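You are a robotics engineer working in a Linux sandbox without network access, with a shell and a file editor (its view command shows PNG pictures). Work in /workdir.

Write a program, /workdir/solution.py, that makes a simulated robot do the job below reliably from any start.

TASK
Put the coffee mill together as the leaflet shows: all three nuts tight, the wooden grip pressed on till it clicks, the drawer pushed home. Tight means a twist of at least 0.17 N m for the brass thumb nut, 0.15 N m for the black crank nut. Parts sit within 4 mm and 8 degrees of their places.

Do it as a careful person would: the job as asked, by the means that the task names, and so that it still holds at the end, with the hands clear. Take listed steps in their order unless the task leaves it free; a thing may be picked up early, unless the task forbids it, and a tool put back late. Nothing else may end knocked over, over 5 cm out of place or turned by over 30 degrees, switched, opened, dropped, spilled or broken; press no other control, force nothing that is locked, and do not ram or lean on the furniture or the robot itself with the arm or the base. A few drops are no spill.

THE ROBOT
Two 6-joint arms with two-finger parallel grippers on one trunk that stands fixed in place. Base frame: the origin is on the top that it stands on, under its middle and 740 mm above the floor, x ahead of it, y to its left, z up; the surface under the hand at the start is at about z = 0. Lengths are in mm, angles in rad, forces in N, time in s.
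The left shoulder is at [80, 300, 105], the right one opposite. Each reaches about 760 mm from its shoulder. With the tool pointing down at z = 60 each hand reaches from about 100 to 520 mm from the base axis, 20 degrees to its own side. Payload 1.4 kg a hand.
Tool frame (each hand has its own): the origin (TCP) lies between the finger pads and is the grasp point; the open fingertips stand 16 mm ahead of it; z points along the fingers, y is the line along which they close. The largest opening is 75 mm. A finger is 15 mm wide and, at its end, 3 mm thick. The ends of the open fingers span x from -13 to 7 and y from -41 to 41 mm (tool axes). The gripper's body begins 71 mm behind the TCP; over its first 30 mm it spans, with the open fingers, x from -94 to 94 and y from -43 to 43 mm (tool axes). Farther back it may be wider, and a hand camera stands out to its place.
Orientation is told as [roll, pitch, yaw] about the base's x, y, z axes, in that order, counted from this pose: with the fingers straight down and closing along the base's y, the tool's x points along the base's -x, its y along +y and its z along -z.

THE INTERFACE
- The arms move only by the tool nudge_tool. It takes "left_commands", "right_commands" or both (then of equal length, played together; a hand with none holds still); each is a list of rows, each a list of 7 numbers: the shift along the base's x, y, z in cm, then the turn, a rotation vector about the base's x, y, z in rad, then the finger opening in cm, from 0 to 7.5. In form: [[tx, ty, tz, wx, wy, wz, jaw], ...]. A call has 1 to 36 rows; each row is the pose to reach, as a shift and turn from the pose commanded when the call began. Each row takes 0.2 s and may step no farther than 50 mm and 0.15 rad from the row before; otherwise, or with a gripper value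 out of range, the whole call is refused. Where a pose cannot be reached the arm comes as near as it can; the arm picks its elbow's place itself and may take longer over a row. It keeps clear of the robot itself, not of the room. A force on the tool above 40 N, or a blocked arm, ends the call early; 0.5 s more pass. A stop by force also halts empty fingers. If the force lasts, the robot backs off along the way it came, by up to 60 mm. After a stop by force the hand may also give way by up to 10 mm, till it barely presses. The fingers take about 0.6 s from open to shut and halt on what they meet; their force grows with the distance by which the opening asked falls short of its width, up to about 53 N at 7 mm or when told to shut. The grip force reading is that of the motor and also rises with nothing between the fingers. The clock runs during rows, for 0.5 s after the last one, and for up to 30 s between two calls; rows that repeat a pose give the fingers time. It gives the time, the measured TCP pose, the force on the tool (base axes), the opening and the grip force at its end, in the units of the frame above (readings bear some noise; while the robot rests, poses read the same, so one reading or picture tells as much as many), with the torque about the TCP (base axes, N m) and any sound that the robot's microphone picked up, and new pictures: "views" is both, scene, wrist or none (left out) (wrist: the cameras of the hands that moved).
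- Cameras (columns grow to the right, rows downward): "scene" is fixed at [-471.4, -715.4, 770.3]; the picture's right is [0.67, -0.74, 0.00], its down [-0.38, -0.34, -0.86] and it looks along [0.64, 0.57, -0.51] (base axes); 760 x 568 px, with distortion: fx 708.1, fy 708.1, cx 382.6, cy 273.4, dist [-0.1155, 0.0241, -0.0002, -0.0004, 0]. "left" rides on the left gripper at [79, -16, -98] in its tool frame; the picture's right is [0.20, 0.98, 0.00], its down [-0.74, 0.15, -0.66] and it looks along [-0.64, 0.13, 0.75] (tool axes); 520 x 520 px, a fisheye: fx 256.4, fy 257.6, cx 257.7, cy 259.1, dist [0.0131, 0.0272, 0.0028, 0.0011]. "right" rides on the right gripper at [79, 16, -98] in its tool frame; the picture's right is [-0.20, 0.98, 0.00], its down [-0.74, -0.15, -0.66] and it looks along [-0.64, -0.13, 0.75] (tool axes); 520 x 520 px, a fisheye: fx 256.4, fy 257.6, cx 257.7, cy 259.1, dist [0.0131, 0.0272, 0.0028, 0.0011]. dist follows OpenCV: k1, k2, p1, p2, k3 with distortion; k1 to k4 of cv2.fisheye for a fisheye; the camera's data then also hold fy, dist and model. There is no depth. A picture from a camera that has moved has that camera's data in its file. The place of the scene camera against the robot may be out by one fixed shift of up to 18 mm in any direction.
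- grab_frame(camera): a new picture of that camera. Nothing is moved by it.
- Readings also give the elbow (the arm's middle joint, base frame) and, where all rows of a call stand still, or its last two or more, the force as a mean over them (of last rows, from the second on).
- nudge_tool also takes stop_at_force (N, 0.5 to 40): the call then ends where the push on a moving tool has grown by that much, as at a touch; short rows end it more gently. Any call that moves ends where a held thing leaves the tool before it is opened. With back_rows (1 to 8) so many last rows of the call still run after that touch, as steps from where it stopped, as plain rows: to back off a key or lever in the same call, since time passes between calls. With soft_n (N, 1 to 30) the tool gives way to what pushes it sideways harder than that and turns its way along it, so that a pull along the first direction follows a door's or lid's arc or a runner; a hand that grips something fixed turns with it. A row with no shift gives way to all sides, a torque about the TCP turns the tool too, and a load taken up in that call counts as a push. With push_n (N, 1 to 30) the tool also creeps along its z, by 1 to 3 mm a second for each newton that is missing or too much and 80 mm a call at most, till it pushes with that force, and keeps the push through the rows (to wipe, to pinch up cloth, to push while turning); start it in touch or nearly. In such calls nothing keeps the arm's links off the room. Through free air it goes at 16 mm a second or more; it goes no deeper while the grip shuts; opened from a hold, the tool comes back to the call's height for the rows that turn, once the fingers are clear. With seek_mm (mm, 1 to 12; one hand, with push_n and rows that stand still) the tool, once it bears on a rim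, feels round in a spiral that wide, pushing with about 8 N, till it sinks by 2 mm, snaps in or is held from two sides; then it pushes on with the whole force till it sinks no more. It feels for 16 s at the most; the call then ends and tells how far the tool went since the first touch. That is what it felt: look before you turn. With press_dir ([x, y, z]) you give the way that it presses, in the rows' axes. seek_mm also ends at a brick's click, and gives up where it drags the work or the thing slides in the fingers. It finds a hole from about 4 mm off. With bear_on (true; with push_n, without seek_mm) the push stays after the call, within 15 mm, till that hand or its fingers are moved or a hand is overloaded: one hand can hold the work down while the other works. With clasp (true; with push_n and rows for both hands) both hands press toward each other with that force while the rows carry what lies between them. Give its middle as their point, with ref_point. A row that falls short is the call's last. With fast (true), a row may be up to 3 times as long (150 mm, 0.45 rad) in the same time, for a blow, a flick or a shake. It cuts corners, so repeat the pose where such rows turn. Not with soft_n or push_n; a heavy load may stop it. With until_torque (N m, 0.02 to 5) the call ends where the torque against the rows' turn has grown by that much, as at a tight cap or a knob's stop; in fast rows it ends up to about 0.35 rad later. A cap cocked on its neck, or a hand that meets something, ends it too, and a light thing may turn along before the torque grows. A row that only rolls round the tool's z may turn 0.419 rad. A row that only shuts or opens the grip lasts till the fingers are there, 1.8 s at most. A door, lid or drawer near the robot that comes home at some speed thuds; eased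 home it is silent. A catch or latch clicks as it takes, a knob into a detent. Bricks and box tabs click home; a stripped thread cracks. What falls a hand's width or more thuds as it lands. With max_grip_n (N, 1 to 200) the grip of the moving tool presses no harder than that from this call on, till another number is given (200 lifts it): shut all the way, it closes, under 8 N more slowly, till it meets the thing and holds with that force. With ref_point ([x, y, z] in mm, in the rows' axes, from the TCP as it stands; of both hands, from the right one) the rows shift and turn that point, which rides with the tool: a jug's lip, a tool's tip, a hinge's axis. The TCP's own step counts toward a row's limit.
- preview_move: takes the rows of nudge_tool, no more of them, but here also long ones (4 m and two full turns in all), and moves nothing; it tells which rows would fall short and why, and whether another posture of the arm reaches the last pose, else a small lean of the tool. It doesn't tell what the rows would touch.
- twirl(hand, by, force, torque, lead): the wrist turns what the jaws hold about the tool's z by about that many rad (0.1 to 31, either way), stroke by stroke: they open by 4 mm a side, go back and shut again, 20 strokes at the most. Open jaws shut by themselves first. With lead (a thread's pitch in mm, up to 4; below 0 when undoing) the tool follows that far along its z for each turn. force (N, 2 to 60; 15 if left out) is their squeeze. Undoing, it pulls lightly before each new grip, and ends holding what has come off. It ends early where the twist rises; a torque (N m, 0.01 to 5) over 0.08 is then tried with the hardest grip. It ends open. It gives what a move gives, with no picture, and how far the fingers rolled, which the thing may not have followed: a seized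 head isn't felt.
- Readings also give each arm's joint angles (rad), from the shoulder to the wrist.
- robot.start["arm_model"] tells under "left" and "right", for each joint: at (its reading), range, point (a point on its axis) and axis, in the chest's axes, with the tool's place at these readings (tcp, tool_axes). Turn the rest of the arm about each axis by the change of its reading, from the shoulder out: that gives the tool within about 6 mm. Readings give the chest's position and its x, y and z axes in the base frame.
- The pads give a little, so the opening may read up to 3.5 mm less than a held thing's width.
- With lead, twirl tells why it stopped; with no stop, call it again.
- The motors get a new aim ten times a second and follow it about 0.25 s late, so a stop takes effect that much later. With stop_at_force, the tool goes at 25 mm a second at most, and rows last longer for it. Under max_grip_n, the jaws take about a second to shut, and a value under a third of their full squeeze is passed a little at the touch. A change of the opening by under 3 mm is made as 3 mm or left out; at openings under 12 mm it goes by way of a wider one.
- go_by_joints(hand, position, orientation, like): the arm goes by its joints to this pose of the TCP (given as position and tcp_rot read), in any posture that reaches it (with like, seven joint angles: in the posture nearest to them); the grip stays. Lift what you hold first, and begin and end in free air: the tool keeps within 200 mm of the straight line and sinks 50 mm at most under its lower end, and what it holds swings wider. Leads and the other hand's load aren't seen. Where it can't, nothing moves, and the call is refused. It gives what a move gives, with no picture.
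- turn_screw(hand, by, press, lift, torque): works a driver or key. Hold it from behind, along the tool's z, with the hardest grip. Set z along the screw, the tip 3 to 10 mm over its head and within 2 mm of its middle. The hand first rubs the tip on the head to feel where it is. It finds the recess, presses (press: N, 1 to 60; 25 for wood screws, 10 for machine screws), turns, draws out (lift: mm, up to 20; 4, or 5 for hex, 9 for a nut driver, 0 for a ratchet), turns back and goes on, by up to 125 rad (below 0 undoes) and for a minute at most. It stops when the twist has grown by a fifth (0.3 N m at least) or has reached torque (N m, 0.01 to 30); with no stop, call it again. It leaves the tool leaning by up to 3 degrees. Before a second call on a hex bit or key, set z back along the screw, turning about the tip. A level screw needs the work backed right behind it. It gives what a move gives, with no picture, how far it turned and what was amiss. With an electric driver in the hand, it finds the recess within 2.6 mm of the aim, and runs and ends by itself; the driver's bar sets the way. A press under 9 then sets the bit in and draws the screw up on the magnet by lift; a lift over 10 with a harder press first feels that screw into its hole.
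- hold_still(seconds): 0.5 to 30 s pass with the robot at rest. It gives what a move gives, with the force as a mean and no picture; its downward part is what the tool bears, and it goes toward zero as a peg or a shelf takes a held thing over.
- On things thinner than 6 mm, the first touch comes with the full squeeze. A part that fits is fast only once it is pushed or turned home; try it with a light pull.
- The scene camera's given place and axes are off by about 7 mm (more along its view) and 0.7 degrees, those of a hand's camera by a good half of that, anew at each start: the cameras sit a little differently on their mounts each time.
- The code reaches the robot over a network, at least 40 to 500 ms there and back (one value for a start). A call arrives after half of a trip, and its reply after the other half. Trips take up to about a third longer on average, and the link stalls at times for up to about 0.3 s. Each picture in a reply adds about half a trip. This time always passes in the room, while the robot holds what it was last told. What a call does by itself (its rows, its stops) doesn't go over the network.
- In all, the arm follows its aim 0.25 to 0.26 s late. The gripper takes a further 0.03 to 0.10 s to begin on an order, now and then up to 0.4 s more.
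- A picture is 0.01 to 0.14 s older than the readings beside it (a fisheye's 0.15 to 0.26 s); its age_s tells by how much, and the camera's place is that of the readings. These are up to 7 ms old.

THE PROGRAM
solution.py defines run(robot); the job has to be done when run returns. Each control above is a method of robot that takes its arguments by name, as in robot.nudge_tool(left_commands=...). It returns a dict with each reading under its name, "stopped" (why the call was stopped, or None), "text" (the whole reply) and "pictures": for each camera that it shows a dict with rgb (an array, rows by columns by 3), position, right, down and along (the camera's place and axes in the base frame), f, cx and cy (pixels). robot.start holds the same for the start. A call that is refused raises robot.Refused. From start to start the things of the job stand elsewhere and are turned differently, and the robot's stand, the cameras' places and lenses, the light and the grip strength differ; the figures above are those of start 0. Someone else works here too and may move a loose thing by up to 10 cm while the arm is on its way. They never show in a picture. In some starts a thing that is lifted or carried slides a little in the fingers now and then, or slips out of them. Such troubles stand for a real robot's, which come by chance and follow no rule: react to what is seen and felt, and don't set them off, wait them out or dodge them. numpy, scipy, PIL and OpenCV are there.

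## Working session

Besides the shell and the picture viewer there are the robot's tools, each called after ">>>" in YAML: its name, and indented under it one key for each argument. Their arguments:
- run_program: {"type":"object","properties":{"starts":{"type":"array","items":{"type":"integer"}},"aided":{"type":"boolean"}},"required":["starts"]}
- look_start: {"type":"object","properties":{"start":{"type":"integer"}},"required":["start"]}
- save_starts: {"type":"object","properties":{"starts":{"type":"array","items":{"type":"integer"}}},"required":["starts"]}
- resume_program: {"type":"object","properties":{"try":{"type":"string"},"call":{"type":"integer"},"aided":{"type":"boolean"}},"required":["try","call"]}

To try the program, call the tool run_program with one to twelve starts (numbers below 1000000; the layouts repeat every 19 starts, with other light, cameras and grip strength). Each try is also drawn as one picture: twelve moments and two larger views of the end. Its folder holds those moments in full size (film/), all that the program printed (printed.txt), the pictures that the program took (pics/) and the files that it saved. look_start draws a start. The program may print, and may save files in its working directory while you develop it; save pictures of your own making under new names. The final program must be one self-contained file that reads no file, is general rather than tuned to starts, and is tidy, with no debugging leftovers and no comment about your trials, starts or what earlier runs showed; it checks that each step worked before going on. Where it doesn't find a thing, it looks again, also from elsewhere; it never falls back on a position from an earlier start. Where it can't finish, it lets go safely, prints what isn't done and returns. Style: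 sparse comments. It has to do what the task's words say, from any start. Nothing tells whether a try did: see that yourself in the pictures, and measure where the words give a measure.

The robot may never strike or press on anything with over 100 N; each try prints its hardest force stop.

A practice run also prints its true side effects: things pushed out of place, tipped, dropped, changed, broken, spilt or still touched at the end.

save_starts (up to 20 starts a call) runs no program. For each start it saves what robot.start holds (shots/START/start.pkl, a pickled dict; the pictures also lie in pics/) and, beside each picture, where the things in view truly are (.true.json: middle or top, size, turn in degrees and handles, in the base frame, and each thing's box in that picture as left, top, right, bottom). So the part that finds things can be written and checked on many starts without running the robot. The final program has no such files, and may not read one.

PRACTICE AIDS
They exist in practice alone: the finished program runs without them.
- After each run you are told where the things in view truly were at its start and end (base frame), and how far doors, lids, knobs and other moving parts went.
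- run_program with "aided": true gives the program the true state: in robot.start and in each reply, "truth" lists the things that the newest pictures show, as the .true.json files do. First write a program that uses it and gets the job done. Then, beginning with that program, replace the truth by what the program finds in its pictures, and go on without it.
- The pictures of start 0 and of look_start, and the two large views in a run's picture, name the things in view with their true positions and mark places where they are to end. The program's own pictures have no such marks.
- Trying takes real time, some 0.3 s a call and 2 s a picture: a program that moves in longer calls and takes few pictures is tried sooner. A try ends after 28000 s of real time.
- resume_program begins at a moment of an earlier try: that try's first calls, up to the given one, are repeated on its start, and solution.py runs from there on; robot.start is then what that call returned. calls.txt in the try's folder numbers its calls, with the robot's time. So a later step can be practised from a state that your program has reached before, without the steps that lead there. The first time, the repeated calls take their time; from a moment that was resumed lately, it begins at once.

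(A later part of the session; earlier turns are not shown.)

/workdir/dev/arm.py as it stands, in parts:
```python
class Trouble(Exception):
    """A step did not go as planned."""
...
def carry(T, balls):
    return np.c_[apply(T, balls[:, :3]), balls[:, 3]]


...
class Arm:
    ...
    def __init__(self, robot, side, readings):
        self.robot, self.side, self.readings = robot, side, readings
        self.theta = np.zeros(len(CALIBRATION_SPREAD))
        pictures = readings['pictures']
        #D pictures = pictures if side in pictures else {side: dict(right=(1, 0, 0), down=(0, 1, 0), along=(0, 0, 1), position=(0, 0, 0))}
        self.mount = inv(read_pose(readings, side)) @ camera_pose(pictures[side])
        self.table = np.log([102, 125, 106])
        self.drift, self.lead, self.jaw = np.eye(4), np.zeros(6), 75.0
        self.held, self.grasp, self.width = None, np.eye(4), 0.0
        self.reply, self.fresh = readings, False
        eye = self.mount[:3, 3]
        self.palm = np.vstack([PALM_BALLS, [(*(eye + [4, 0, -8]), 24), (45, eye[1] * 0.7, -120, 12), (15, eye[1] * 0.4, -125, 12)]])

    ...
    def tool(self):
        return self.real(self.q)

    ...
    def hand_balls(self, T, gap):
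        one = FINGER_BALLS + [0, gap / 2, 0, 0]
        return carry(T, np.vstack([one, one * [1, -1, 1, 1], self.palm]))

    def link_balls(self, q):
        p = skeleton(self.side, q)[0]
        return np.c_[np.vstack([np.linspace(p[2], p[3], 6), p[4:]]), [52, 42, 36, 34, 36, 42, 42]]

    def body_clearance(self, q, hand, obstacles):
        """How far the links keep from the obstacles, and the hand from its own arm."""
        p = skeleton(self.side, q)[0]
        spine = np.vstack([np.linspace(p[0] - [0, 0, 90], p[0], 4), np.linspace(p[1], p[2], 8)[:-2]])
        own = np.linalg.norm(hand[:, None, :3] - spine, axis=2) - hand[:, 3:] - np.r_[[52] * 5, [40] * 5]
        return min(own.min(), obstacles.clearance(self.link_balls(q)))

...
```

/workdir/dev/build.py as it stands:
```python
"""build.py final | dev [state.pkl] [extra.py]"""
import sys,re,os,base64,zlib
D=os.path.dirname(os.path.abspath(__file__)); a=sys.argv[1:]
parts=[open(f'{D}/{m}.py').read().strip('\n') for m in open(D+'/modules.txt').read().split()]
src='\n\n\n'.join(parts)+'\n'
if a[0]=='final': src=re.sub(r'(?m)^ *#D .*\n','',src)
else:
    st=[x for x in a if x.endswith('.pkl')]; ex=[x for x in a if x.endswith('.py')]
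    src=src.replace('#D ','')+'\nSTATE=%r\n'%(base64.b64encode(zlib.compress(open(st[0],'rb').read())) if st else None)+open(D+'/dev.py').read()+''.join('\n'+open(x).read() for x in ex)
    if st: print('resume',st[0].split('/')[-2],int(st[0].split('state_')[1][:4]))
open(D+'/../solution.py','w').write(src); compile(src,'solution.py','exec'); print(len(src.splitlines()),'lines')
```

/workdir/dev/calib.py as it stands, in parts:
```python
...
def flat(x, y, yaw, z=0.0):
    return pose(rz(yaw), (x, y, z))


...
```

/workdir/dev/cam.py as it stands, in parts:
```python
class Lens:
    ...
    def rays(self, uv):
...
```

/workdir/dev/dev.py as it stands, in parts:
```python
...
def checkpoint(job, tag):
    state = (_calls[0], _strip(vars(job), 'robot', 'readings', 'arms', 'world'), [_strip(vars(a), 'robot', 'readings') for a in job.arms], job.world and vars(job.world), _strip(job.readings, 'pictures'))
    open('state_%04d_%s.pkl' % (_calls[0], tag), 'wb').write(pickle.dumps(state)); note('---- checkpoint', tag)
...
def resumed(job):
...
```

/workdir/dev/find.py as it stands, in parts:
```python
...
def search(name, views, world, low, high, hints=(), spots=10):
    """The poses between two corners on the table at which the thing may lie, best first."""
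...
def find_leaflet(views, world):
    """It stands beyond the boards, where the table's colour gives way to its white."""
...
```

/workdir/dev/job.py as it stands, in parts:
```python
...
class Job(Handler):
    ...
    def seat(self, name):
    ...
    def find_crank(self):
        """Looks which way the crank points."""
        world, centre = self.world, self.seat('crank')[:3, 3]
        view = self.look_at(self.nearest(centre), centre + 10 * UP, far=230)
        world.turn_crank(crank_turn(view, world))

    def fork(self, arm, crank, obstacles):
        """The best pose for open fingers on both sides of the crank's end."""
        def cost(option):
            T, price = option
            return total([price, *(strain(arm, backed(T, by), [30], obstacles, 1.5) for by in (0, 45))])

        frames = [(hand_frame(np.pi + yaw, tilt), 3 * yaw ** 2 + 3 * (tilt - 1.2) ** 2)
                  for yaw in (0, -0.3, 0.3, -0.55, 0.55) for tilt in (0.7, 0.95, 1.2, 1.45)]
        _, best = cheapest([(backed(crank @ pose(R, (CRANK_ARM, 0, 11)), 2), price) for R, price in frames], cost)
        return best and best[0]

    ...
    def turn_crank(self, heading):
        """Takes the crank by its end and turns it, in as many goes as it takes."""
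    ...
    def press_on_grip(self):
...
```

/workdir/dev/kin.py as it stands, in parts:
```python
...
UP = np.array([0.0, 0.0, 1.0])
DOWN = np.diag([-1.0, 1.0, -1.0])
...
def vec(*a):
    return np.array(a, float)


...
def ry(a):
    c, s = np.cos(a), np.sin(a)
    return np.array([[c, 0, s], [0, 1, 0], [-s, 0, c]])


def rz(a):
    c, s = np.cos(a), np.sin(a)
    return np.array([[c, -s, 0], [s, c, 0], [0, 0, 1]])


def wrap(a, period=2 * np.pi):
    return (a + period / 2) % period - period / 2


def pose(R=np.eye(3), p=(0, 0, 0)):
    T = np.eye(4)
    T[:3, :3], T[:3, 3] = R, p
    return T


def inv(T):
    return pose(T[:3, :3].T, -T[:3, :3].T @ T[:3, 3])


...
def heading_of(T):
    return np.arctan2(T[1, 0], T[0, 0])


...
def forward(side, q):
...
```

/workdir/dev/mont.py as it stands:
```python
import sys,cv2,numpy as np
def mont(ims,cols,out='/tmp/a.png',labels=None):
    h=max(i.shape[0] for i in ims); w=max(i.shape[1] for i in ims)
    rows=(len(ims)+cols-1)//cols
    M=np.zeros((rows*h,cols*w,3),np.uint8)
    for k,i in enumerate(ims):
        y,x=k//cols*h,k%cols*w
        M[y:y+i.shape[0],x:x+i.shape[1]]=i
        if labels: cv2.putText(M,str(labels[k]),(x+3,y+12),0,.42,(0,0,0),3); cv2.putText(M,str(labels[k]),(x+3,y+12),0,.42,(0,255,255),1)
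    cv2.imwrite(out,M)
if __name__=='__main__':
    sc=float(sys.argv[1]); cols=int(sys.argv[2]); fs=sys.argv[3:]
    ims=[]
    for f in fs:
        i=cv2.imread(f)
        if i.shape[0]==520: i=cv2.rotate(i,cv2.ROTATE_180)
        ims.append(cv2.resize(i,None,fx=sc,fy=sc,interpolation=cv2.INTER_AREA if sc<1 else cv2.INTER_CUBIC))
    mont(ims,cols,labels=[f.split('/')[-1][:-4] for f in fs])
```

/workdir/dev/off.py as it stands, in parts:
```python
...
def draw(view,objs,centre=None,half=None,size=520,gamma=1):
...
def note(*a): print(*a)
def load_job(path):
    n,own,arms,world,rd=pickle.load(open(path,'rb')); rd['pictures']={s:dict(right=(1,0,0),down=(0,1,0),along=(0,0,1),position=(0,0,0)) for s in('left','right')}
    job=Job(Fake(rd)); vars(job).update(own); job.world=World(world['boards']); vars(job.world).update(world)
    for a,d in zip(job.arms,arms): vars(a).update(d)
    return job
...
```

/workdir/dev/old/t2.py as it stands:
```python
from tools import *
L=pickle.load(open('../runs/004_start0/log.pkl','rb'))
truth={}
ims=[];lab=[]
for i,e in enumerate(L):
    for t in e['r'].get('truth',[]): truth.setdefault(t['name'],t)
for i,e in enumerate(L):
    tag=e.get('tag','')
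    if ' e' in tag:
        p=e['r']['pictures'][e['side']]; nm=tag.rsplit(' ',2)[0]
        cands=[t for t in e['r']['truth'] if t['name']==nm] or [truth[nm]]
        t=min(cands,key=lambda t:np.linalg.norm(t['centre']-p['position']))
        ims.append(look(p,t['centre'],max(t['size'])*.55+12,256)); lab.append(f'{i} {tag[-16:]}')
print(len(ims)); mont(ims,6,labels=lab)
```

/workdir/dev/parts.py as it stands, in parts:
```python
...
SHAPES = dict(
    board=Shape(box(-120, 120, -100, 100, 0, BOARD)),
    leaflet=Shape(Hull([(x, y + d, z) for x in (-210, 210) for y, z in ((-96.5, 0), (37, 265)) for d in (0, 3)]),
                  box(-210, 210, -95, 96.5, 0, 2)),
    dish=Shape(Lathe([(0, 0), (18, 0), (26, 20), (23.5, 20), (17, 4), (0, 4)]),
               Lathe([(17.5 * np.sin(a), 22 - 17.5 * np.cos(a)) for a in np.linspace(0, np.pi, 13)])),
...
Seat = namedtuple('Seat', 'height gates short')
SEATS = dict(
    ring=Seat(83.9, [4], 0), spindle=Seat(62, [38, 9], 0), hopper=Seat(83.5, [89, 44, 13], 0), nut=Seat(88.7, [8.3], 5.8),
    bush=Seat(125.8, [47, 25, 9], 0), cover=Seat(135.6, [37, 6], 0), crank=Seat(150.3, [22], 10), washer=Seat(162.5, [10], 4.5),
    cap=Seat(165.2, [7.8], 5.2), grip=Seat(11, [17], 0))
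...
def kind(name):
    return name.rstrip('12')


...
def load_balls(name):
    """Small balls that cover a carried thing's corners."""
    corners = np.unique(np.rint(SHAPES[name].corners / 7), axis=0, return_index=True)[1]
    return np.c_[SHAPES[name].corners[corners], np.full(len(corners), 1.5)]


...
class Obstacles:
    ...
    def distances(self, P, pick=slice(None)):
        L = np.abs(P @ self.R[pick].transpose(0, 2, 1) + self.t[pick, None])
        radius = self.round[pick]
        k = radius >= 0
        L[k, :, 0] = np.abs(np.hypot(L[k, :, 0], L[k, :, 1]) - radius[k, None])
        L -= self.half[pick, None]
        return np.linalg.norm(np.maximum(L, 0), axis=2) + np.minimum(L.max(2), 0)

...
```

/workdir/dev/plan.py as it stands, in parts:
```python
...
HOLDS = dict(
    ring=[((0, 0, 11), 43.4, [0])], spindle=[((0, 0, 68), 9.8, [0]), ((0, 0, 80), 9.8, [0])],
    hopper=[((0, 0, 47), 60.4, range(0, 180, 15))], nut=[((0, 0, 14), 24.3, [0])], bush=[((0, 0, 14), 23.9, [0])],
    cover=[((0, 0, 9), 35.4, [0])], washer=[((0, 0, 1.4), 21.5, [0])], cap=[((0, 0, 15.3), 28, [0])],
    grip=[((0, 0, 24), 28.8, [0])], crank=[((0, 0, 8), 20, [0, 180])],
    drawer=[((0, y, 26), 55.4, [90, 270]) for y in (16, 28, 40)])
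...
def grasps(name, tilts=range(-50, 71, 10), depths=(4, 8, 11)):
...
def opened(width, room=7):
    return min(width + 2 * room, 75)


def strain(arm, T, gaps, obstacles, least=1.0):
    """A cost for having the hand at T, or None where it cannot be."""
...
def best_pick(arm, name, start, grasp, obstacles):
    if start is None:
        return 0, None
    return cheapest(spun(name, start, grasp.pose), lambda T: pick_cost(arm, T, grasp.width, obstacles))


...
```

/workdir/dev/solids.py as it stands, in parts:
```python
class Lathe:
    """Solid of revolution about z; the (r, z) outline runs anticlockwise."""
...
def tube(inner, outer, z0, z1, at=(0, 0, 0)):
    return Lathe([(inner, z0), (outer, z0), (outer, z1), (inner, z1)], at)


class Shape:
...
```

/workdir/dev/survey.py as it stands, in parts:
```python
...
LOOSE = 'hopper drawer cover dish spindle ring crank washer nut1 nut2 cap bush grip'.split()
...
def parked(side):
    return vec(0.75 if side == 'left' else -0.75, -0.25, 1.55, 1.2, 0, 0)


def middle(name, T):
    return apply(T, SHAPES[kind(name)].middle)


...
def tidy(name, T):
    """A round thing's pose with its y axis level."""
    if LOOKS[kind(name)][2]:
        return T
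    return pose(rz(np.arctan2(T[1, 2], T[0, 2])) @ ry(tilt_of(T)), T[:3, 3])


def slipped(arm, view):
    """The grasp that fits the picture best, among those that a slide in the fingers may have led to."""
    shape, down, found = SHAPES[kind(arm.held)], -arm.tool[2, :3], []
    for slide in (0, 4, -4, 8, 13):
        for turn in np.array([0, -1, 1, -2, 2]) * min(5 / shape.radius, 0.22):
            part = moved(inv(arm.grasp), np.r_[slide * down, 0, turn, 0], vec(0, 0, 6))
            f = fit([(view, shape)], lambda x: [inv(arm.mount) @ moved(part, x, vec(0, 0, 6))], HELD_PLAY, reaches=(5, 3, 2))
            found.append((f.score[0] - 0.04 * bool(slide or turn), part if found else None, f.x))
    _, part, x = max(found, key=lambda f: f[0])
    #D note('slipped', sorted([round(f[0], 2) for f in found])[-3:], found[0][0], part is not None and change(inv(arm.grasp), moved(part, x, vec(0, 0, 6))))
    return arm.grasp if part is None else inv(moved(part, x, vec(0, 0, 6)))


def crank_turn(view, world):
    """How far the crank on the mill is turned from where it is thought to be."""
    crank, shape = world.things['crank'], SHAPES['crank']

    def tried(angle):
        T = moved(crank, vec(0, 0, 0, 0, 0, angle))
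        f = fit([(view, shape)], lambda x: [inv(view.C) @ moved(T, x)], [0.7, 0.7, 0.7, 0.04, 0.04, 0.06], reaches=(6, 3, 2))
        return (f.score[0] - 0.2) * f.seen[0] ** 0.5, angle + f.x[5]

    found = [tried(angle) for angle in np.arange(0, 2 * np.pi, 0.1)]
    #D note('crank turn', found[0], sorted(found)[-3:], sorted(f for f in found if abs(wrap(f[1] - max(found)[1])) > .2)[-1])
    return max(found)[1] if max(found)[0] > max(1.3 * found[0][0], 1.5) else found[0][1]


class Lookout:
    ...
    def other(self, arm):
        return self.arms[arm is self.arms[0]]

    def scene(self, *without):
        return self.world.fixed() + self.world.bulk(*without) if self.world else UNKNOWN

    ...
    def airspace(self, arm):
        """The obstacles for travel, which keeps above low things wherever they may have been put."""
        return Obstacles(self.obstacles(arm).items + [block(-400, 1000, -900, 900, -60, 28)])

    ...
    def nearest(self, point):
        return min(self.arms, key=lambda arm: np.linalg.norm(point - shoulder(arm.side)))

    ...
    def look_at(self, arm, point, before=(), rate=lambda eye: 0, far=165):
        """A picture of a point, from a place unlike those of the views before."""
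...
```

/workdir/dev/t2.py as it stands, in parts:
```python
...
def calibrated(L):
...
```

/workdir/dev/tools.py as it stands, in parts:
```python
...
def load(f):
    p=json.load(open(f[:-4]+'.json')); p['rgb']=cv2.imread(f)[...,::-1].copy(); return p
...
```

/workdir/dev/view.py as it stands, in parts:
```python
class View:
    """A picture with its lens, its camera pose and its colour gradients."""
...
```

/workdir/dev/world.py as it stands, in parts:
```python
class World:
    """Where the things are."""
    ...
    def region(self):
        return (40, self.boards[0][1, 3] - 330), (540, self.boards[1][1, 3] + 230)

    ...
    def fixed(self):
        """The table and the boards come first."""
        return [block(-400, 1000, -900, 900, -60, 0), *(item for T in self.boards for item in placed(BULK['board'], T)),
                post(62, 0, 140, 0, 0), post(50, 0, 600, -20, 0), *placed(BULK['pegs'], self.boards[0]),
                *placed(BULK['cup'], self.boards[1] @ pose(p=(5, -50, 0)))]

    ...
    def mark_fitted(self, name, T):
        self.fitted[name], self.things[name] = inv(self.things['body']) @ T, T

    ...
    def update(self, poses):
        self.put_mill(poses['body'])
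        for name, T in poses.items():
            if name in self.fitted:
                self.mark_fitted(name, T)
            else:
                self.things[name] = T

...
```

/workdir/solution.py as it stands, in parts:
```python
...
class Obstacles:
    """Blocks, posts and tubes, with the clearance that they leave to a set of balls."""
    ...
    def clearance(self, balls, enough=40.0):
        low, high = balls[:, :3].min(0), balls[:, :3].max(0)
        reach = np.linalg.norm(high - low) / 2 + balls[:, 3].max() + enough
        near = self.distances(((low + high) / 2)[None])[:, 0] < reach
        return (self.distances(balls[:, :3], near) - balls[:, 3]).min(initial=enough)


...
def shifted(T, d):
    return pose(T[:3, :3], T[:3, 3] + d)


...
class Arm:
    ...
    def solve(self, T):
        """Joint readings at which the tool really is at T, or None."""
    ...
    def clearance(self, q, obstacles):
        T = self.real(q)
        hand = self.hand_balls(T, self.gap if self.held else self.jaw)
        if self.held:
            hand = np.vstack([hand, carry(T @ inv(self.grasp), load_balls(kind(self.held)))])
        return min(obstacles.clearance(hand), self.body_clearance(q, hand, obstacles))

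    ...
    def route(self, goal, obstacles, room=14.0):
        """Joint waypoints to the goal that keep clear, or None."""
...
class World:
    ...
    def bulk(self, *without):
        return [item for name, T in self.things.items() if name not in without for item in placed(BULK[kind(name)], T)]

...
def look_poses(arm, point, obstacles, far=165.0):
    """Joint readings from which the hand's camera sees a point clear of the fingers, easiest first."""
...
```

```bash
cd /workdir/dev; python - <<'E'
s=open('survey.py').read()
s=s.replace('''    """How far the crank on the mill is turned from where it is thought to be."""''','''    """How well the view shows the crank on the mill, and how far it is turned from where it is thought to be."""''')
s=s.replace('''    return max(found)[1] if max(found)[0] > max(1.3 * found[0][0], 1.5) else found[0][1]''','''    return max(found)''')
s=s.replace("#D note('crank turn', found[0], sorted(found)[-3:], sorted(","#D note('crank turn', max(found), sorted(")
open('survey.py','w').write(s)
s=open('job.py').read()
a=s.index("        world, centre = self.world, self.seat('crank')[:3, 3]\n        view = self.look_at"); b=s.index("    def fork(")
s=s[:a]+'''        world, centre, views = self.world, self.seat('crank')[:3, 3], []
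        near = self.nearest(centre)
        for arm in (near, self.other(near), near):
            views.append(self.look_at(arm, centre + 10 * UP, views, far=200))
            world.turn_crank(0)
            merit, angle = crank_turn(views[-1], world)
            if merit > 1.2:
                return world.turn_crank(angle)
        raise Trouble('the crank was not seen on the spindle')

'''+s[b:]
open('job.py','w').write(s)
E
cat > x1.py <<'E'
def _run(robot):
    job = resumed(Job(robot)); robot = job.robot; w = job.world
    w.turn_crank(0)
    job.press_on_grip(); checkpoint(job, 'gripdone')
E
python build.py dev ../runs/028_start3/state_0647_capdone.pkl x1.py
```

```text
resume 028_start3 647
2263 lines
```

>>> resume_program:
  try: "028_start3"
  call: 647
  aided: true

```text
start 3: the program ran to its end; ended at 1984 s after 34 calls; force stops 0; side effects: none; picture: runs/029_start3/film.png
truly, at the start (base frame, mm): coffee mill body middle [269.0, 71.0, 49.0], turned -93.0 degrees; ring burr middle [225.0, 187.0, 16.0], turned 28.0 degrees; burr spindle middle [230.0, 295.0, 64.0], turned -90.0 degrees; copper hopper middle [360.0, 247.0, 34.0], turned 150.0 degrees; spindle bush middle [185.0, -182.0, 17.0], turned -90.0 degrees; hopper cover middle [277.0, -110.0, 15.0], turned -90.0 degrees; mill crank middle [340.0, -177.0, 23.0], turned -90.0 degrees; brass washer middle [280.0, -245.0, 18.0], turned -90.0 degrees; grounds drawer middle [172.0, 389.0, 30.0], turned 175.0 degrees; brass thumb nut middle [342.0, -51.0, 18.0], turned -25.0 degrees; brass thumb nut middle [227.0, -184.0, 18.0], turned 37.0 degrees; black crank nut middle [282.0, -46.0, 20.0], turned -9.0 degrees; wooden crank grip middle [406.0, -174.0, 13.0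], turned -83.0 degrees; table football ball middle [354.0, -357.0, 22.0], turned 106.0 degrees; small ball dish middle [354.0, -357.0, 10.0], turned -74.0 degrees; burr board middle [280.0, 300.0, 17.0], turned -90.0 degrees
truly, at the end (base frame, mm): coffee mill body middle [269.0, 72.0, 49.0], turned -93.0 degrees; copper hopper middle [268.0, 73.0, 110.0], turned 132.0 degrees; spindle bush middle [268.0, 72.0, 135.0], turned -77.0 degrees; hopper cover middle [268.0, 72.0, 143.0], turned -76.0 degrees; mill crank middle [259.0, 30.0, 164.0], turned -102.0 degrees; brass washer middle [267.0, 71.0, 163.0], turned -80.0 degrees; grounds drawer middle [172.0, 389.0, 30.0], turned 175.0 degrees; brass thumb nut middle [224.0, 121.0, 99.0], turned 142.0 degrees; brass thumb nut middle [313.0, 23.0, 98.0], turned 99.0 degrees; black crank nut middle [267.0, 71.0, 177.0], turned -60.0 degrees; wooden crank grip middle [250.0, -12.0, 178.0], turned 18.0 degrees; crank board middle [280.0, -160.0, 10.0], turned -90.0 degrees; red-striped towel middle [346.0, 521.0, 20.0], its own corners [[441.0, 598.0, 2.0], [374.0, 513.0, 1.0], [283.0, 443.0, 1.0], [299.0, 630.0, 1.0]], 24% lying open; burr board middle [280.0, 300.0, 17.0], turned -90.0 degrees; coffee mill leaflet middle [568.0, 74.0, 133.0], turned -91.0 degrees; table football ball middle [354.0, -357.0, 22.0], turned 106.0 degrees
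```

```bash
cd /workdir; OBS=1 dev/lg 029 260
```

```text
[651] obs [-0.87 1.1 -1.31][ 0.3 0.1 -0.4] mill [ 0.15 -0.1 -0.01] (crank [-0.36 -0.3 -0. ][ 1. -0.3 3.3]) hop:51 nut:42 cov:56 cra:14 cap:44 bod:68 boa:76 boa:92
[651] crank turn (5.10 0.18) (0.13 1.66)
[653] obs [-0.48 -0.87 0.26][-0.1 0.1 -0.3] mill [-0.63 2.87 -0. ] (crank [0. 0. 0.][0. 0. 0.]) bod:51 boa:96 boa:73
[653] locate grip [(0.75 3.40 78) (0.65 2.90 64) (0.32 0.70 77) (0.31 0.70 0)]
[653] plan grip right 4.31 8.02 70.88 [-3.46 0. 26.18]
[654] obs [-0.54 -0.02 -0.48][ 0.1 -0.2 0.1] mill [0. 0. 0.] (crank [0. 0. 0.][0. 0. 0.]) (grip [-0.16 0.68 -0.05][-0.1 -0.1 -0.1]) gri:85 boa:95
[657] gripped grip 26.90 28.80 [ 0.69 0.59 -0.36][ 0.1 0.2 -0.3]
[657] obs [-1.67 0.82 -0.73][ 0.1 -0.2 0.1] mill [0. 0. 0.] (crank [0. 0. 0.][0. 0. 0.]) (grip [ 0.06 0.64 -0.02][0.2 0.3 0.1]) gri:58 boa:94
[657] in hand [-0.87 -0.11 -0.7 ][ 0. 0. -0.2] -0.23
[659] slipped [0.66 0.69 0.70] 0.69 [-1.46 -0.54 3.22][ 0.1 -11.3 -0.7]
[659] obs [-0.91 0.98 -1.85][-0. 0.1 0.1] mill [ 2.06 -2.21 -0.01] grip [ 0.25 -0.01 0.02][ 0. 1.1 -0.1] -0.19 (crank [ 0.25 -0.61 -0.58][-0. -0.5 0.4]) hop:52 nut:45 nut:20 cov:48 cra:56 cap:56 bod:64 gri:72
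[660] obs [-0.17 1.17 0.99][ 0.6 -0.4 0. ] mill [ 0.38 -2.63 -0. ] grip [ 0.09 -0.01 -0. ][ 0. 0.3 -0.1] -0.34 (crank [-0.06 -0.45 -0.55][-0.3 1. -0.5]) hop:52 nut:47 nut:21 cov:45 cra:56 cap:60 bod:61 gri:61
[660] at [ 1.99 3.9 27.95] 2.51 [-1.60 -2.20 -3.10] [([253 -10 205] [185 225] 27 8)]
[661] obs [0.03 0.23 0.63][ 0.4 -0.2 -0. ] mill [-0.07 -0.51 0. ] grip [0.05 0.02 0. ][0. 0.3 0. ] -0.44 (crank [-0.01 -0.41 -0.42][-0.2 0.2 0. ]) hop:52 nut:43 nut:21 cov:47 cra:51 cap:58 bod:56 gri:64
[661] at [-0.25 -1.17 21.21] 0.98 [-1.80 -2 -3.40] [([251 -14 199] [178 219] 27 11)]
[662] obs [ 0.12 -0.25 -0.24][ 0.3 0.1 -0. ] mill [-0.27 0.56 0. ] grip [0.13 0.05 0.05][-0. 0.8 0.1] -0.59 (crank [ 0.11 -0.26 -0.36][0. 0.2 0.1]) hop:54 nut:41 nut:22 cov:50 cra:55 cap:59 bod:55 gri:59
[662] at [-1.91 -3.48 19.18] 1.62 [0.60 2 2.40] [([251 -15 197] [177 218] 27 11)]
[663] obs [ 0.02 -0.49 -1.3 ][-0. 0.2 0. ] mill [-0.04 1.11 -0. ] grip [0.11 0.02 0.02][-0. 0.6 0.1] -0.59 (crank [ 0.12 -0.22 -0.32][-0. -0.4 0.3]) hop:52 nut:45 nut:26 cov:49 cra:55 cap:54 bod:56 gri:50
[663] at [-0.98 -1.44 18.99] 0.87 [1.30 2.70 1.60] [([253 -12 198] [178 218] 28 9)]
[664] obs [ 0.04 -0.03 -1.26][ 0.2 0.2 -0. ] mill [-0.09 0.08 0. ] grip [0.12 0.01 0. ][ 0. 0.5 -0. ] -0.64 (crank [ 0.12 -0.23 -0.42][-0.1 -0.2 0. ]) hop:52 nut:41 nut:23 cov:51 cra:57 cap:54 bod:57 gri:57
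[664] at [-0.43 0.71 19.04] 0.84 [0.90 2.20 1.60] [([253 -11 198] [178 218] 28 7)]
[664] ---- checkpoint gripover
[665] obs [ 0.09 0.18 -0.36][ 0.3 -0. 0. ] mill [-0.19 -0.41 -0. ] grip [-0.14 0.03 0.27][-0. 7.5 0.1] 0.72 (crank [-0.06 -0.18 -0.37][-0.1 -0.4 -0.4]) hop:52 nut:42 nut:21 cov:48 cra:57 cap:47 bod:55 gri:54
[665] at [-1.02 -0.76 14.72] 6.57 [1.10 1.60 1.50] [([253 -11 192] [172 212] 28 7)]
[667] obs [0.08 0.31 0.87][0.8 0. 0. ] mill [-0.18 -0.71 -0. ] (crank [ 0.09 -0.41 -0.37][0. 0.3 0.3]) (grip [-0.07 -0.2 3.35][-0. -1.5 -0. ]) hop:51 nut:51 nut:20 cov:53 cra:49 cap:52 gri:14 bod:65
[667] check grip 0.14 [ 0.34 -0.48 3.36] 1.97 [([251 -12 179] [161 197] 19 1)]
[667] ---- checkpoint gripon
[667] press plan 3.18 right 25 [0. 0.03 0.03][5.2 1. 0.1]
[669] obs [0.78 0.76 0.55][-0. 0. -0.1] mill [-1.77 -1.7 0.01] (crank [-0.28 0.09 0.01][-0.3 1.2 -0.6]) (grip [ 0.81 -0.59 -7.59][-0.2 -4.1 -0.1]) hop:49 nut:57 nut:36 cov:46 cra:44 cap:49 gri:19 bod:55
[672] press 4 [ 0.03 -0.08 -0.93][-0.2 0.3 -0.5] [-2.10 -2.90 -0.20] {} [([269 72 49] [0 97] -93 0) ([252 -12 179] [161 197] 19 1) ([260 30 164] [148 179] -101 1)]
[673] press 8 [-0.56 -0.5 -1.84][-0.3 0.4 -0. ] [0 0.40 7.60] {} [([269 72 49] [0 97] -93 0) ([252 -13 178] [160 197] 19 1) ([260 30 164] [148 179] -101 1)]
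[674] press 12 [-0.65 -1.06 -3.25][-1.1 0.5 -0. ] [-0.90 -2.30 11.40] {} [([269 72 49] [0 97] -93 0) ([251 -13 178] [159 196] 19 1) ([259 29 163] [147 179] -101 2)]
[675] press 16 [-1.1 -2.97 -5.15][-1.2 0.8 -0.2] [0.80 0 18.30] {'heard': 'snap'} [([269 72 49] [0 97] -93 0) ([251 -14 176] [158 195] 19 2) ([259 29 163] [147 179] -101 2)]
[676] press 20 [-2.71 -3.45 -6.32][-1.7 1.1 -0.1] [0.30 -0.10 19.30] {} [([269 72 49] [0 97] -93 0) ([251 -14 176] [158 195] 19 2) ([259 29 163] [147 179] -101 2)]
[677] press 25 [ -1.97 -4.95 -10.57][-2.4 1.9 -0.2] [-0.50 -0.10 19.70] {} [([269 72 49] [0 97] -93 0) ([250 -14 176] [157 195] 19 2) ([259 29 163] [147 179] -101 2)]
[678] press 30 [ -3.79 -4.85 -12.97][-2.9 2.2 -0.2] [1 0.90 23.30] {} [([269 72 49] [0 97] -93 0) ([249 -14 176] [157 194] 18 2) ([258 28 163] [146 179] -102 2)]
[681] obs [-0.12 0.26 -0.06][-0. 0.3 -0. ] mill [ 0.26 -0.57 0.01] (crank [-0.03 -0.06 -0.05][ 0.3 -1.3 -1.1]) (grip [-0.79 -0.02 -9.4 ][-0.5 5.4 0. ]) hop:52 nut:58 nut:38 cov:40 cra:54 cap:54 gri:81 bod:57
[681] check grip 0.81 [-0.06 -1.32 1.1 ] 1.22 [([250 -12 178] [159 196] 18 1)]
[681] ---- checkpoint gripdone
```

```bash
cd /workdir/dev
cat > t18.py <<'E'
from off import *
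job=load_job('../runs/029_start3/state_0664_gripover.pkl'); w=job.world
arm,helper=job.arms
point=job.seat('grip')[:3,3]+17*UP
poses=[shifted(arm.tool,h*UP) for h in (12,11,-19)]
space=job.airspace(helper)
obstacles = Obstacles(space.items + [item for T in poses for item in arm.bulk(arm.solve(T), arm.gap + 10)])
t=time.time(); L=look_poses(helper,point,obstacles,175,(20,35,50,65),(10,25,39)); print(len(L),time.time()-t)
print(helper.held, helper.jaw, helper.clearance(helper.q,space))
for c,q,eye in L[:8]:
    t=time.time(); print(c,eye-point,helper.clearance(q,space),helper.route(q,space) is not None,time.time()-t)
E
OMP_NUM_THREADS=1 python t18.py; grep -n "watch" ../solution.py
```

```text
15 1.3435471057891846
None 75 -42.386383612621614
4.126290767485692 [ -7.53 207.54  55.65] 36.49070139989029 False 5.706005573272705
4.1646628961103 [ -7.53 207.54  55.65] 40.0 False 9.153547048568726
4.186279198388931 [-110.29  175.97   55.65] 21.68861114966242 False 8.618156433105469
4.576435285102467 [ -7.79 214.83   3.75] 20.382002895214306 False 4.730483293533325
4.635329433818734 [ -7.79 214.86   0.  ] 22.18031395686527 False 8.54974627494812
4.86769608577066 [-135.94  216.89   68.59] 40.0 False 7.056648015975952
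4.868081590477091 [-135.94  216.89   68.59] 40.0 False 11.346376657485962
5.028997924888838 [ -9.28 255.8   68.59] 40.0 False 7.9529454708099365
1683:    def watch(self, arm, poses, point):
1697:                note('watch', helper.side, apply(helper.tool, helper.mount[:3, 3]) - point, own)
1881:    watched = False
1884:        self.watched = False
1923:        self.watched = self.watch(arm, [aim(gates[0] + 14), aim(30), aim(lowest)], self.seat(name)[:3, 3] + gates[0] * UP)
1929:        if self.watched:
```

```bash
cd /workdir/dev; cat > t18.py <<'E'
from off import *
job=load_job('../runs/029_start3/state_0664_gripover.pkl'); w=job.world
arm,helper=job.arms
space=job.airspace(helper)
print(helper.q, arm.q, helper.tool[:3,3])
hand=helper.hand_balls(helper.tool,75)
print(space.clearance(hand), helper.body_clearance(helper.q,hand,space), space.clearance(helper.link_balls(helper.q)))
for balls in (hand,helper.link_balls(helper.q)):
    d=space.distances(balls[:,:3])-balls[:,3]; i,j=np.unravel_index(d.argmin(),d.shape); print(d.min(),i,len(space.items),space.items[i],balls[j])
E
OMP_NUM_THREADS=1 python t18.py
```

```text
[ 0.75 -0.25  1.54  1.2  -0.   -0.  ] [ 1.11 -0.41  2.18  0.34  0.37  0.21] [260.26 490.17 263.3 ]
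-42.386383612621614 40.0 40.0
-42.386383612621614 3 190 (array([[ 1.,  0.,  0.,  0.],
       [ 0.,  1.,  0.,  0.],
       [ 0.,  0.,  1., 70.],
       [ 0.,  0.,  0.,  1.]]), array([  62., 1000.,   70.]), 0) [-18.79 -13.72  18.39  24.  ]
171.47048724268802 4 190 (array([[  1.,   0.,   0., -20.],
       [  0.,   1.,   0.,   0.],
       [  0.,   0.,   1., 300.],
       [  0.,   0.,   0.,   1.]]), array([  50., 1000.,  300.]), 0) [ 27.09 269.39 360.89  52.  ]
```

```bash
cd /workdir/dev; python - <<'E'
s=open('arm.py').read()
s=s.replace("        eye = self.mount[:3, 3]\n        self.palm =","        eye = vec(79, 16 if side == 'right' else -16, -98)\n        self.palm =")
open('arm.py','w').write(s)
s=open('off.py').read()
s=s.replace("for a,d in zip(job.arms,arms): vars(a).update(d)","for a,d in zip(job.arms,arms): vars(a).update({k:v for k,v in d.items() if k!='palm'})")
open('off.py','w').write(s)
s=open('survey.py').read()
s=s.replace("f.score[0] - 0.04 * bool(slide or turn)","f.score[0] - 0.1 * bool(slide or turn)")
open('survey.py','w').write(s)
E
cat > t18.py <<'E'
from off import *
job=load_job('../runs/029_start3/state_0664_gripover.pkl'); w=job.world
arm,helper=job.arms
point=job.seat('grip')[:3,3]+17*UP
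poses=[shifted(arm.tool,h*UP) for h in (12,11,-19)]
space=job.airspace(helper)
obstacles = Obstacles(space.items + [item for T in poses for item in arm.bulk(arm.solve(T), arm.gap + 10)])
t=time.time(); L=look_poses(helper,point,obstacles,175,(20,35,50,65),(10,25,39)); print(len(L),time.time()-t)
for c,q,eye in L[:4]:
    t=time.time(); print(c,eye-point,helper.clearance(q,space),helper.route(q,space) is not None,time.time()-t)
E
OMP_NUM_THREADS=1 python t18.py; cat t2.py; cat ../start0/pics/*true* 2>/dev/null | head -5; ls ../shots | head -30 | tr '\n' ' '
```

```text
27 1.303466796875
3.9340069512405247 [ -6.75 186.07 107.5 ] 22.51164884169193 True 0.08083701133728027
4.120100588357519 [ -7.49 206.54  59.26] 20.096918234971483 True 0.18921875953674316
4.126290767485692 [ -7.53 207.54  55.65] 36.49070139989029 True 0.08582425117492676
4.1646628961103 [ -7.53 207.54  55.65] 40.0 True 0.08811211585998535
from off import *
def survey(L):
    st,out=pickle.load(open(LOGS[L],'rb')); robot=Fake(st); rd=dict(st); arms=[Arm(robot,s,rd) for s in('right','left')]; views=[]
    for a in arms:
        a.robot_arms=arms; mine=[]
        for side,r in [(a.side,st)]+out:
            if side==a.side: rd.update(r); mine.append(a.view())
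        a.m0=a.mount; a.mf=fit_mount(a,mine[:7]); views+=[a.prepare(v) for v in mine]
    tr=truths([st]+[r for _,r in out]+[dict(truth=t) for c in('scene','left','right') for t in [json.load(open(f'../shots/{L}/pics/000_{c}.true.json'))['things']]])
    return arms,views,tr
if __name__=='__main__':
  for L in map(int,sys.argv[1:]):
    t0=time.time(); arms,views,tr=survey(L); t1=time.time()
    B=rough_calibration(views,arms); t2=time.time()
    B,f=calibrate(views,arms,[(SHAPES['board'],T) for T in B],(8,5,3,2)); t3=time.time()
    print(L,'mount',[a.mf.score.mean().round(2) for a in arms],'boards',[np.r_[T[:2,3],np.degrees(np.arctan2(T[1,0],T[0,0]))].round(1) for T in B],[tr[k][0]['centre'][:2] for k in('burr board','crank board')],'t %.1f %.1f %.1f'%(t1-t0,t2-t1,t3-t2))
    print('   ',((f.score*f.seen).reshape(-1,2).sum(1)/(1+f.seen.reshape(-1,2).sum(1))*100).astype(int))
    if len(sys.argv)==2: mont([draw(v,[(SHAPES['board'],T) for T in B])[200:] for v in views],4)
def calibrated(L):
    col,cal=pickle.load(open('col.pkl','rb')); th,B,objs=cal[L]
    st,out=pickle.load(open(LOGS[L],'rb')); robot=Fake(st); rd=dict(st); arms=[Arm(robot,s,rd) for s in('right','left')]; views=[]
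    for a,(t_,m_) in zip(arms,th):
        a.theta,a.mount=t_,m_
        a.robot_arms=arms
        for side,r in [(a.side,st)]+out:
            if side==a.side: rd.update(r); views.append(a.prepare(a.view()))
    tr=truths([st]+[r for _,r in out]+[dict(truth=t) for c in('scene','left','right') for t in [json.load(open(f'../shots/{L}/pics/000_{c}.true.json'))['things']]])
    return arms,views,tr,B,objs
0 1 10 11 12 13 14 15 16 17 18 2 3 4 5 6 7 8 9 
```

```bash
cd /workdir/dev; cat > t14.py <<'E'
from t2 import *
def make_worlds():
    out={}
    for L in range(19):
        arms,views,tr,B,objs=calibrated(L); w=World(B); w.things['leaflet']=find_leaflet(views,w).pose
        w.things['body']=flat(*tr['body'][0]['centre'][:2],np.radians(tr['body'][0]['yaw']))
        for view in views: view.screens=[(SHAPES['body'],inv(view.C)@w.things['body'])]
        for name in LOOSE:
            f=search(kind(name),views,w,*w.region(),hints=[w.cup]*(name=='spindle'))
            if f and f[0].edge>.33: w.things[name]=tidy(name,f[0].pose)
            else: print(L,'MISSING',name)
            if name in w.things and kind(name) in tr:
                d=min(np.hypot(*(middle(name,w.things[name])[:2]-t['centre'][:2])) for t in tr[kind(name)])
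                if d>8: print(L,name,'off',d)
        out[L]=(B,w.things,[(a.theta,a.mount) for a in arms]); print(L,flush=True)
    pickle.dump(out,open('worlds.pkl','wb'))
def mill_world(L,upto):
    B,things,cal=pickle.load(open('worlds.pkl','rb'))[L]
    job=load_job('../runs/025_start3/state_0467_washerdone.pkl'); w=job.world=World(B); w.things=things
    for a,(th,m) in zip(job.arms,cal):
        a.theta,a.mount,a.drift=th,m,np.eye(4); T=forward(a.side,parked(a.side))
        job.readings[a.side+'_position']=T[:3,3]; job.readings[a.side+'_tcp_rot']=Rotation.from_matrix(T[:3,:3]@DOWN).as_euler('xyz')
    for n in upto: w.mark_fitted(n,job.seat(n))
    return job
ORDER='ring spindle hopper nut1 nut2 bush cover crank washer cap grip drawer'.split()
if __name__=='__main__': make_worlds()
E
OMP_NUM_THREADS=1 timeout 570 python t14.py 2>&1 | tr '\n' ';'
```

```text
0 hopper off 8.698528727155399;0 drawer off 10.157970787259009;0 spindle off 9.67158016765731;0 ring off 8.891297489548238;0;1;2;3;4 MISSING hopper;4 drawer off 8.435709768245522;4 spindle off 8.082438081148581;4;5 dish off 8.364446916093879;5 cap off 8.408217935935369;5;6;7 dish off 8.581295354818565;7;8 hopper off 10.551436494492572;8 drawer off 8.810142994323957;8 cover off 9.416351403097996;8 dish off 8.724919980377082;8 spindle off 8.805943520515095;8 ring off 8.556502045924352;8 crank off 9.492517036858262;8 washer off 9.247123841298526;8 nut1 off 9.475454018330373;8 nut2 off 10.544248024165702;8 cap off 9.378323200447964;8 bush off 9.340174621098555;8 grip off 9.310014374390432;8;9;10;11;12 hopper off 9.617317917586663;12 drawer off 10.044932942148517;12 spindle off 10.203503600899577;12 ring off 9.552611833548124;12;13;14;
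```

View /workdir/start0/pics/000_scene.png

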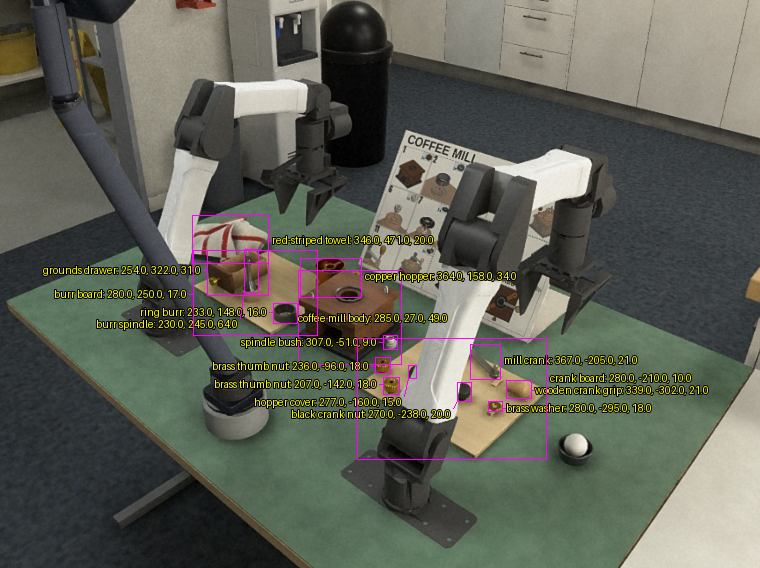

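```bash
cd /workdir/dev; python - <<'E'
s=open('t14.py').read()
s=s.replace("def make_worlds():\n    out={}\n    for L in range(19):","def make_worlds(Ls):\n    for L in Ls:")
s=s.replace("w.things['body']=flat(*tr['body'][0]['centre'][:2],np.radians(tr['body'][0]['yaw']))","b=objs[0][1]; k=np.round(wrap(np.radians(tr['body'][0]['yaw'])-heading_of(b))/np.pi*2); w.things['body']=b@pose(rz(k*np.pi/2)); sh=b[:2,3]-tr['body'][0]['centre'][:2]")
s=s.replace("[:2]-t['centre'][:2]))","[:2]-sh-t['centre'][:2]))")
s=s.replace("        out[L]=(B,w.things,[(a.theta,a.mount) for a in arms]); print(L,flush=True)\n    pickle.dump(out,open('worlds.pkl','wb'))","        pickle.dump((B,w.things,[(a.theta,a.mount) for a in arms]),open(f'w/{L}.pkl','wb')); print(L,sh,flush=True)")
s=s.replace("pickle.load(open('worlds.pkl','rb'))[L]","pickle.load(open(f'w/{L}.pkl','rb'))").replace("make_worlds()","make_worlds(map(int,sys.argv[1:]))")
open('t14.py','w').write(s)
E
mkdir -p w; export OMP_NUM_THREADS=1; (python t14.py 0 1 2 3 4 5 6 7 8 9 > w/a.txt 2>&1 &) ; python t14.py 10 11 12 13 14 15 16 17 18 > w/b.txt 2>&1; sleep 30; cat w/a.txt w/b.txt | tr '\n' ';'
```

```text
0 [-8.36  0.63];1 [-1.77  0.67];2 [-3.56  0.88];3 [-2.99  4.07];4 MISSING hopper;4 [-5.81  2.8 ];5 [6.6  1.77];6 [-2.03 -1.69];7 [ 1.58 -0.92];8 [9.52 0.19];9 [-1.45  1.6 ];10 [ 0.98 -1.24];11 [-2.61  2.19];12 [-7.85  3.38];13 [3.9  2.66];14 [-2.62  2.55];15 [ 1.89 -4.07];16 [8.21 0.08];17 [-7.76  1.4 ];18 [-2.96  1.04];
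```

```bash
cd /workdir/dev; cat > t20.py <<'E'
from t14 import *
SEATS['drawer']=Seat(12,[95.5],0)
for L in map(int,sys.argv[1:]):
    job=mill_world(L,ORDER[:-1]); w=job.world; body=w.things['body']; seat=body@pose(p=(0,-57.2,12)); out=-body[:3,1]
    obs=Obstacles(job.scene('drawer')); nb=Obstacles(w.fixed()+w.bulk('drawer','body'))
    cor=[min(nb.clearance(carry(shifted(seat,out*h+UP*10),load_balls('drawer')))for h in hs) for hs in ((100,),(108,))]
    print(L,'mill',body[:2,3].astype(int),int(np.degrees(heading_of(body))),'boards',w.boards[1][:2,3].astype(int),'drawer',middle('drawer',w.things['drawer']).astype(int),int(np.degrees(heading_of(w.things['drawer']))),'corridor',np.round(cor))
    for label,holds in (('side',[((0,y,26),55.4,[90,270]) for y in (16,)]),('pinch',[((0,-2.3,35),9.6,[0,180])])):
        HOLDS['drawer']=holds; res=[]
        for g in grasps('drawer',range(-30,61,15),[8]):
            for arm in job.arms:
                ok=[strain(arm,shifted(seat@g.pose,out*h),[g.width,opened(g.width,4)],obs,1.5) is not None for h in (106,95,80,70,60,50,40)]
                n=(ok+[False]).index(False)
                if n>=3:
                    pk=best_pick(arm,'drawer',w.things['drawer'],g,obs)[0]
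                    res.append('%s%d/%d:%d%s'%(arm.side[0],np.degrees(heading_of(g.pose@pose(DOWN))),g.tilt,(106,95,80,70,60,50,40)[n-1],'*' if pk else ''))
        print('    ',label,*res)
E
OMP_NUM_THREADS=1 python t20.py $(seq 0 18)
```

```text
0 mill [276  27] -84 boards [270 251] drawer [243 323  32] -89 corridor [20. 20.]
     side
     pinch l0/60:60 r180/60:50
1 mill [246 120] -73 boards [227 351] drawer [200 423  30] -89 corridor [20. 20.]
     side
     pinch l0/60:60
2 mill [256 120] -89 boards [275 352] drawer [247 422  32] -89 corridor [20. 20.]
     side r90/15:70 l90/15:70* l90/30:50* l90/45:40*
     pinch r180/0:40
3 mill [266  75] -92 boards [274 304] drawer [165 391  30] 176 corridor [20. 20.]
     side r90/15:70 r90/30:50
     pinch r180/0:40 l0/60:60
4 mill [325 139] -87 boards [322 353] drawer [295 424  30] -89 corridor [20. 20.]
     side r-90/-15:50 l-90/-15:50 r90/15:70 l90/15:70* l-90/-30:40 r90/30:50 l90/30:50* r90/45:40 l90/45:40*
     pinch l0/0:40* l0/-15:40* l0/15:40 r180/15:40 l0/-30:50* r180/30:40 r180/45:40 r180/60:50
5 mill [325 116] -22 boards [334 352] drawer [222 434  29] 75 corridor [12. 12.]
     side l-90/-15:50* r90/15:70 r90/30:50 r90/45:40
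     pinch r0/0:40 l0/0:40* r180/0:40 r0/-15:40 r180/-15:40 r0/15:40 l0/15:40* r180/15:40 r0/-30:50 r180/-30:60 r0/30:40 l0/30:40* r0/45:60 l0/45:60* r0/60:60 l0/60:60
6 mill [277  87] -93 boards [286 299] drawer [259 371  31] -89 corridor [20. 20.]
     side r90/15:70 l90/15:70 r90/30:50 l90/30:50 l90/45:40
     pinch r180/0:40 l0/15:40 r180/15:40 r180/30:40
7 mill [311 169] -89 boards [330 399] drawer [303 470  31] -89 corridor [20. 20.]
     side r-90/-15:50 r90/15:70 l90/15:70* r90/30:50 l90/30:50* r90/45:40 l90/45:40*
     pinch l0/0:40 l0/-15:40 r180/15:40 l0/-30:50* r180/30:40 r180/45:40 r180/60:50
8 mill [282 129] -88 boards [338 350] drawer [311 422  31] -89 corridor [20. 20.]
     side l-90/-15:50 r90/15:70 l90/15:70* r90/30:50 l90/30:50* l90/45:40*
     pinch l0/0:40* r180/0:50 r180/15:40 r180/30:40 r180/45:40 r180/60:50
9 mill [207 122] -91 boards [227 352] drawer [201 423  31] -89 corridor [20. 20.]
     side l-90/-15:50 l90/15:70* l-90/-30:40 l90/30:50*
     pinch
10 mill [310 -31] -89 boards [329 199] drawer [259 275  31] -92 corridor [20. 20.]
     side
     pinch l0/0:40* r180/0:40 l0/-15:40* r180/-15:40 l0/15:40* r180/15:40 l0/30:40* r180/30:40 l0/45:60 r180/45:40* l0/60:60 r180/60:50
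11 mill [298  65] -176 boards [277 302] drawer [251 374  31] -90 corridor [12. 12.]
     side l-90/-15:50 l90/15:70 l-90/-30:40 l90/30:50 l90/45:40
     pinch l180/0:40* l180/-15:40* l180/15:40* l180/30:40* l180/45:40* r180/60:50 l180/60:50
12 mill [265 177] -95 boards [271 404] drawer [243 476  31] -89 corridor [20. 20.]
     side r90/15:70
     pinch r180/30:40
13 mill [323 126] -89 boards [333 353] drawer [306 424  32] -89 corridor [20. 20.]
     side r-90/-15:50 l-90/-15:80 r90/15:70 l90/15:70* l-90/-30:50 r90/30:50 l90/30:50* r90/45:40 l90/45:40*
     pinch l0/0:40* r180/0:80 l0/-15:40* l0/15:40 r180/15:40 l0/-30:50* r180/30:40 r180/45:40 l0/60:60 r180/60:50
14 mill [256  77] -83 boards [281 304] drawer [253 376  31] -89 corridor [20. 19.]
     side
     pinch l0/45:60 l0/60:60
15 mill [351  10] 81 boards [332 246] drawer [281 318  31] -90 corridor [10.  3.]
     side
     pinch r0/30:40 r0/45:60 r0/60:60
16 mill [268 120] -89 boards [293 355] drawer [267 427  31] -90 corridor [20. 20.]
     side r90/15:70 l90/15:70* l90/30:50* l90/45:40*
     pinch r180/0:40 r180/15:40 r180/45:40
17 mill [222  71] 131 boards [286 305] drawer [261 377  31] -91 corridor [12. 12.]
     side l-90/-15:50 l-90/-30:40
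     pinch l180/0:40* l180/-15:40* l180/15:40* l180/30:40* l180/45:40*
18 mill [277 137] 9 boards [326 351] drawer [299 423  31] -89 corridor [12. 12.]
     side r90/15:70 r90/30:50 r90/45:40
     pinch r0/0:40 l0/0:40* l0/-15:40* l180/-15:40* r0/15:40 l0/15:40 l180/-30:60* r0/30:40 l0/30:40 r0/45:60 l0/45:60 r0/60:60 l0/60:60
```

```bash
cd /workdir/dev; cat > t21.py <<'E'
from off import *
d=json.load(open('../start0/pics/000_scene.json')); d['rgb']=cv2.imread('../start0/pics/000_scene.png')[...,::-1]
v=View(d); c=v.C[:3,3]
for uv in ((237,395),(225,365),(200,315),(150,240),(65,105),(50,10),(237,438),(205,415),(269,420)):
    r=v.lens.rays(np.array([uv],float))[0]@v.C[:3,:3].T
    print(uv,c+r*(0-c[1])/r[1], c+r*(0-c[2])/r[2])
trunk=Shape(tube(0,50,0,50),tube(0,36,50,90),Lathe([(0,0),(20,0),(20,500),(0,500)],(0,0,70),ry(-.33)))
im=draw(v,[(trunk,np.eye(4))],vec(-30,0,150),220,700)
im2=cv2.imread('../runs/028_start3/pics/578_right.png')
cv2.imwrite('/tmp/a.png',im)
E
OMP_NUM_THREADS=1 python t21.py; grep -h "out of reach\|itself" ../runs/*/trace.txt | cut -c1-400 | head -5
```

```text
(237, 395) [-6.49  0.   60.39] [33.06 60.86  0.  ]
(225, 365) [-19.54   0.   126.08] [ 68.89 140.01   0.  ]
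(200, 315) [-47.18   0.   228.63] [131.88 301.95   0.  ]
(150, 240) [-99.77   0.   365.92] [236.51 647.36   0.  ]
(65, 105) [-168.6     0.    553.23] [ 603.14 1823.33    0.  ]
(50, 10) [-164.13    0.    649.28] [1484.46 3838.29    0.  ]
(237, 438) [-18.17   0.   -21.17] [-30.3  -19.14   0.  ]
(205, 415) [-66.63   0.    59.7 ] [-32.63  60.1    0.  ]
(269, 420) [ 47.47   0.   -27.41] [ 29.64 -24.58   0.  ]
313 nudge_tool left (1, [0.06, -0.01, 0.1, 0.01, -0.02, -0.09, 0.0]) {'views': 'none'} [318.0, 13.4, 110.9] [0.6, 3.9, 3.0] [-0.48, -0.15, 0.11] 23.8 None {'left hand out of reach, approached as far as the arm can': 'row 1 (row 1: joint 6 at its end (1 is at the shoulder); short by 2.0 mm and 0.087 rad)'}
```

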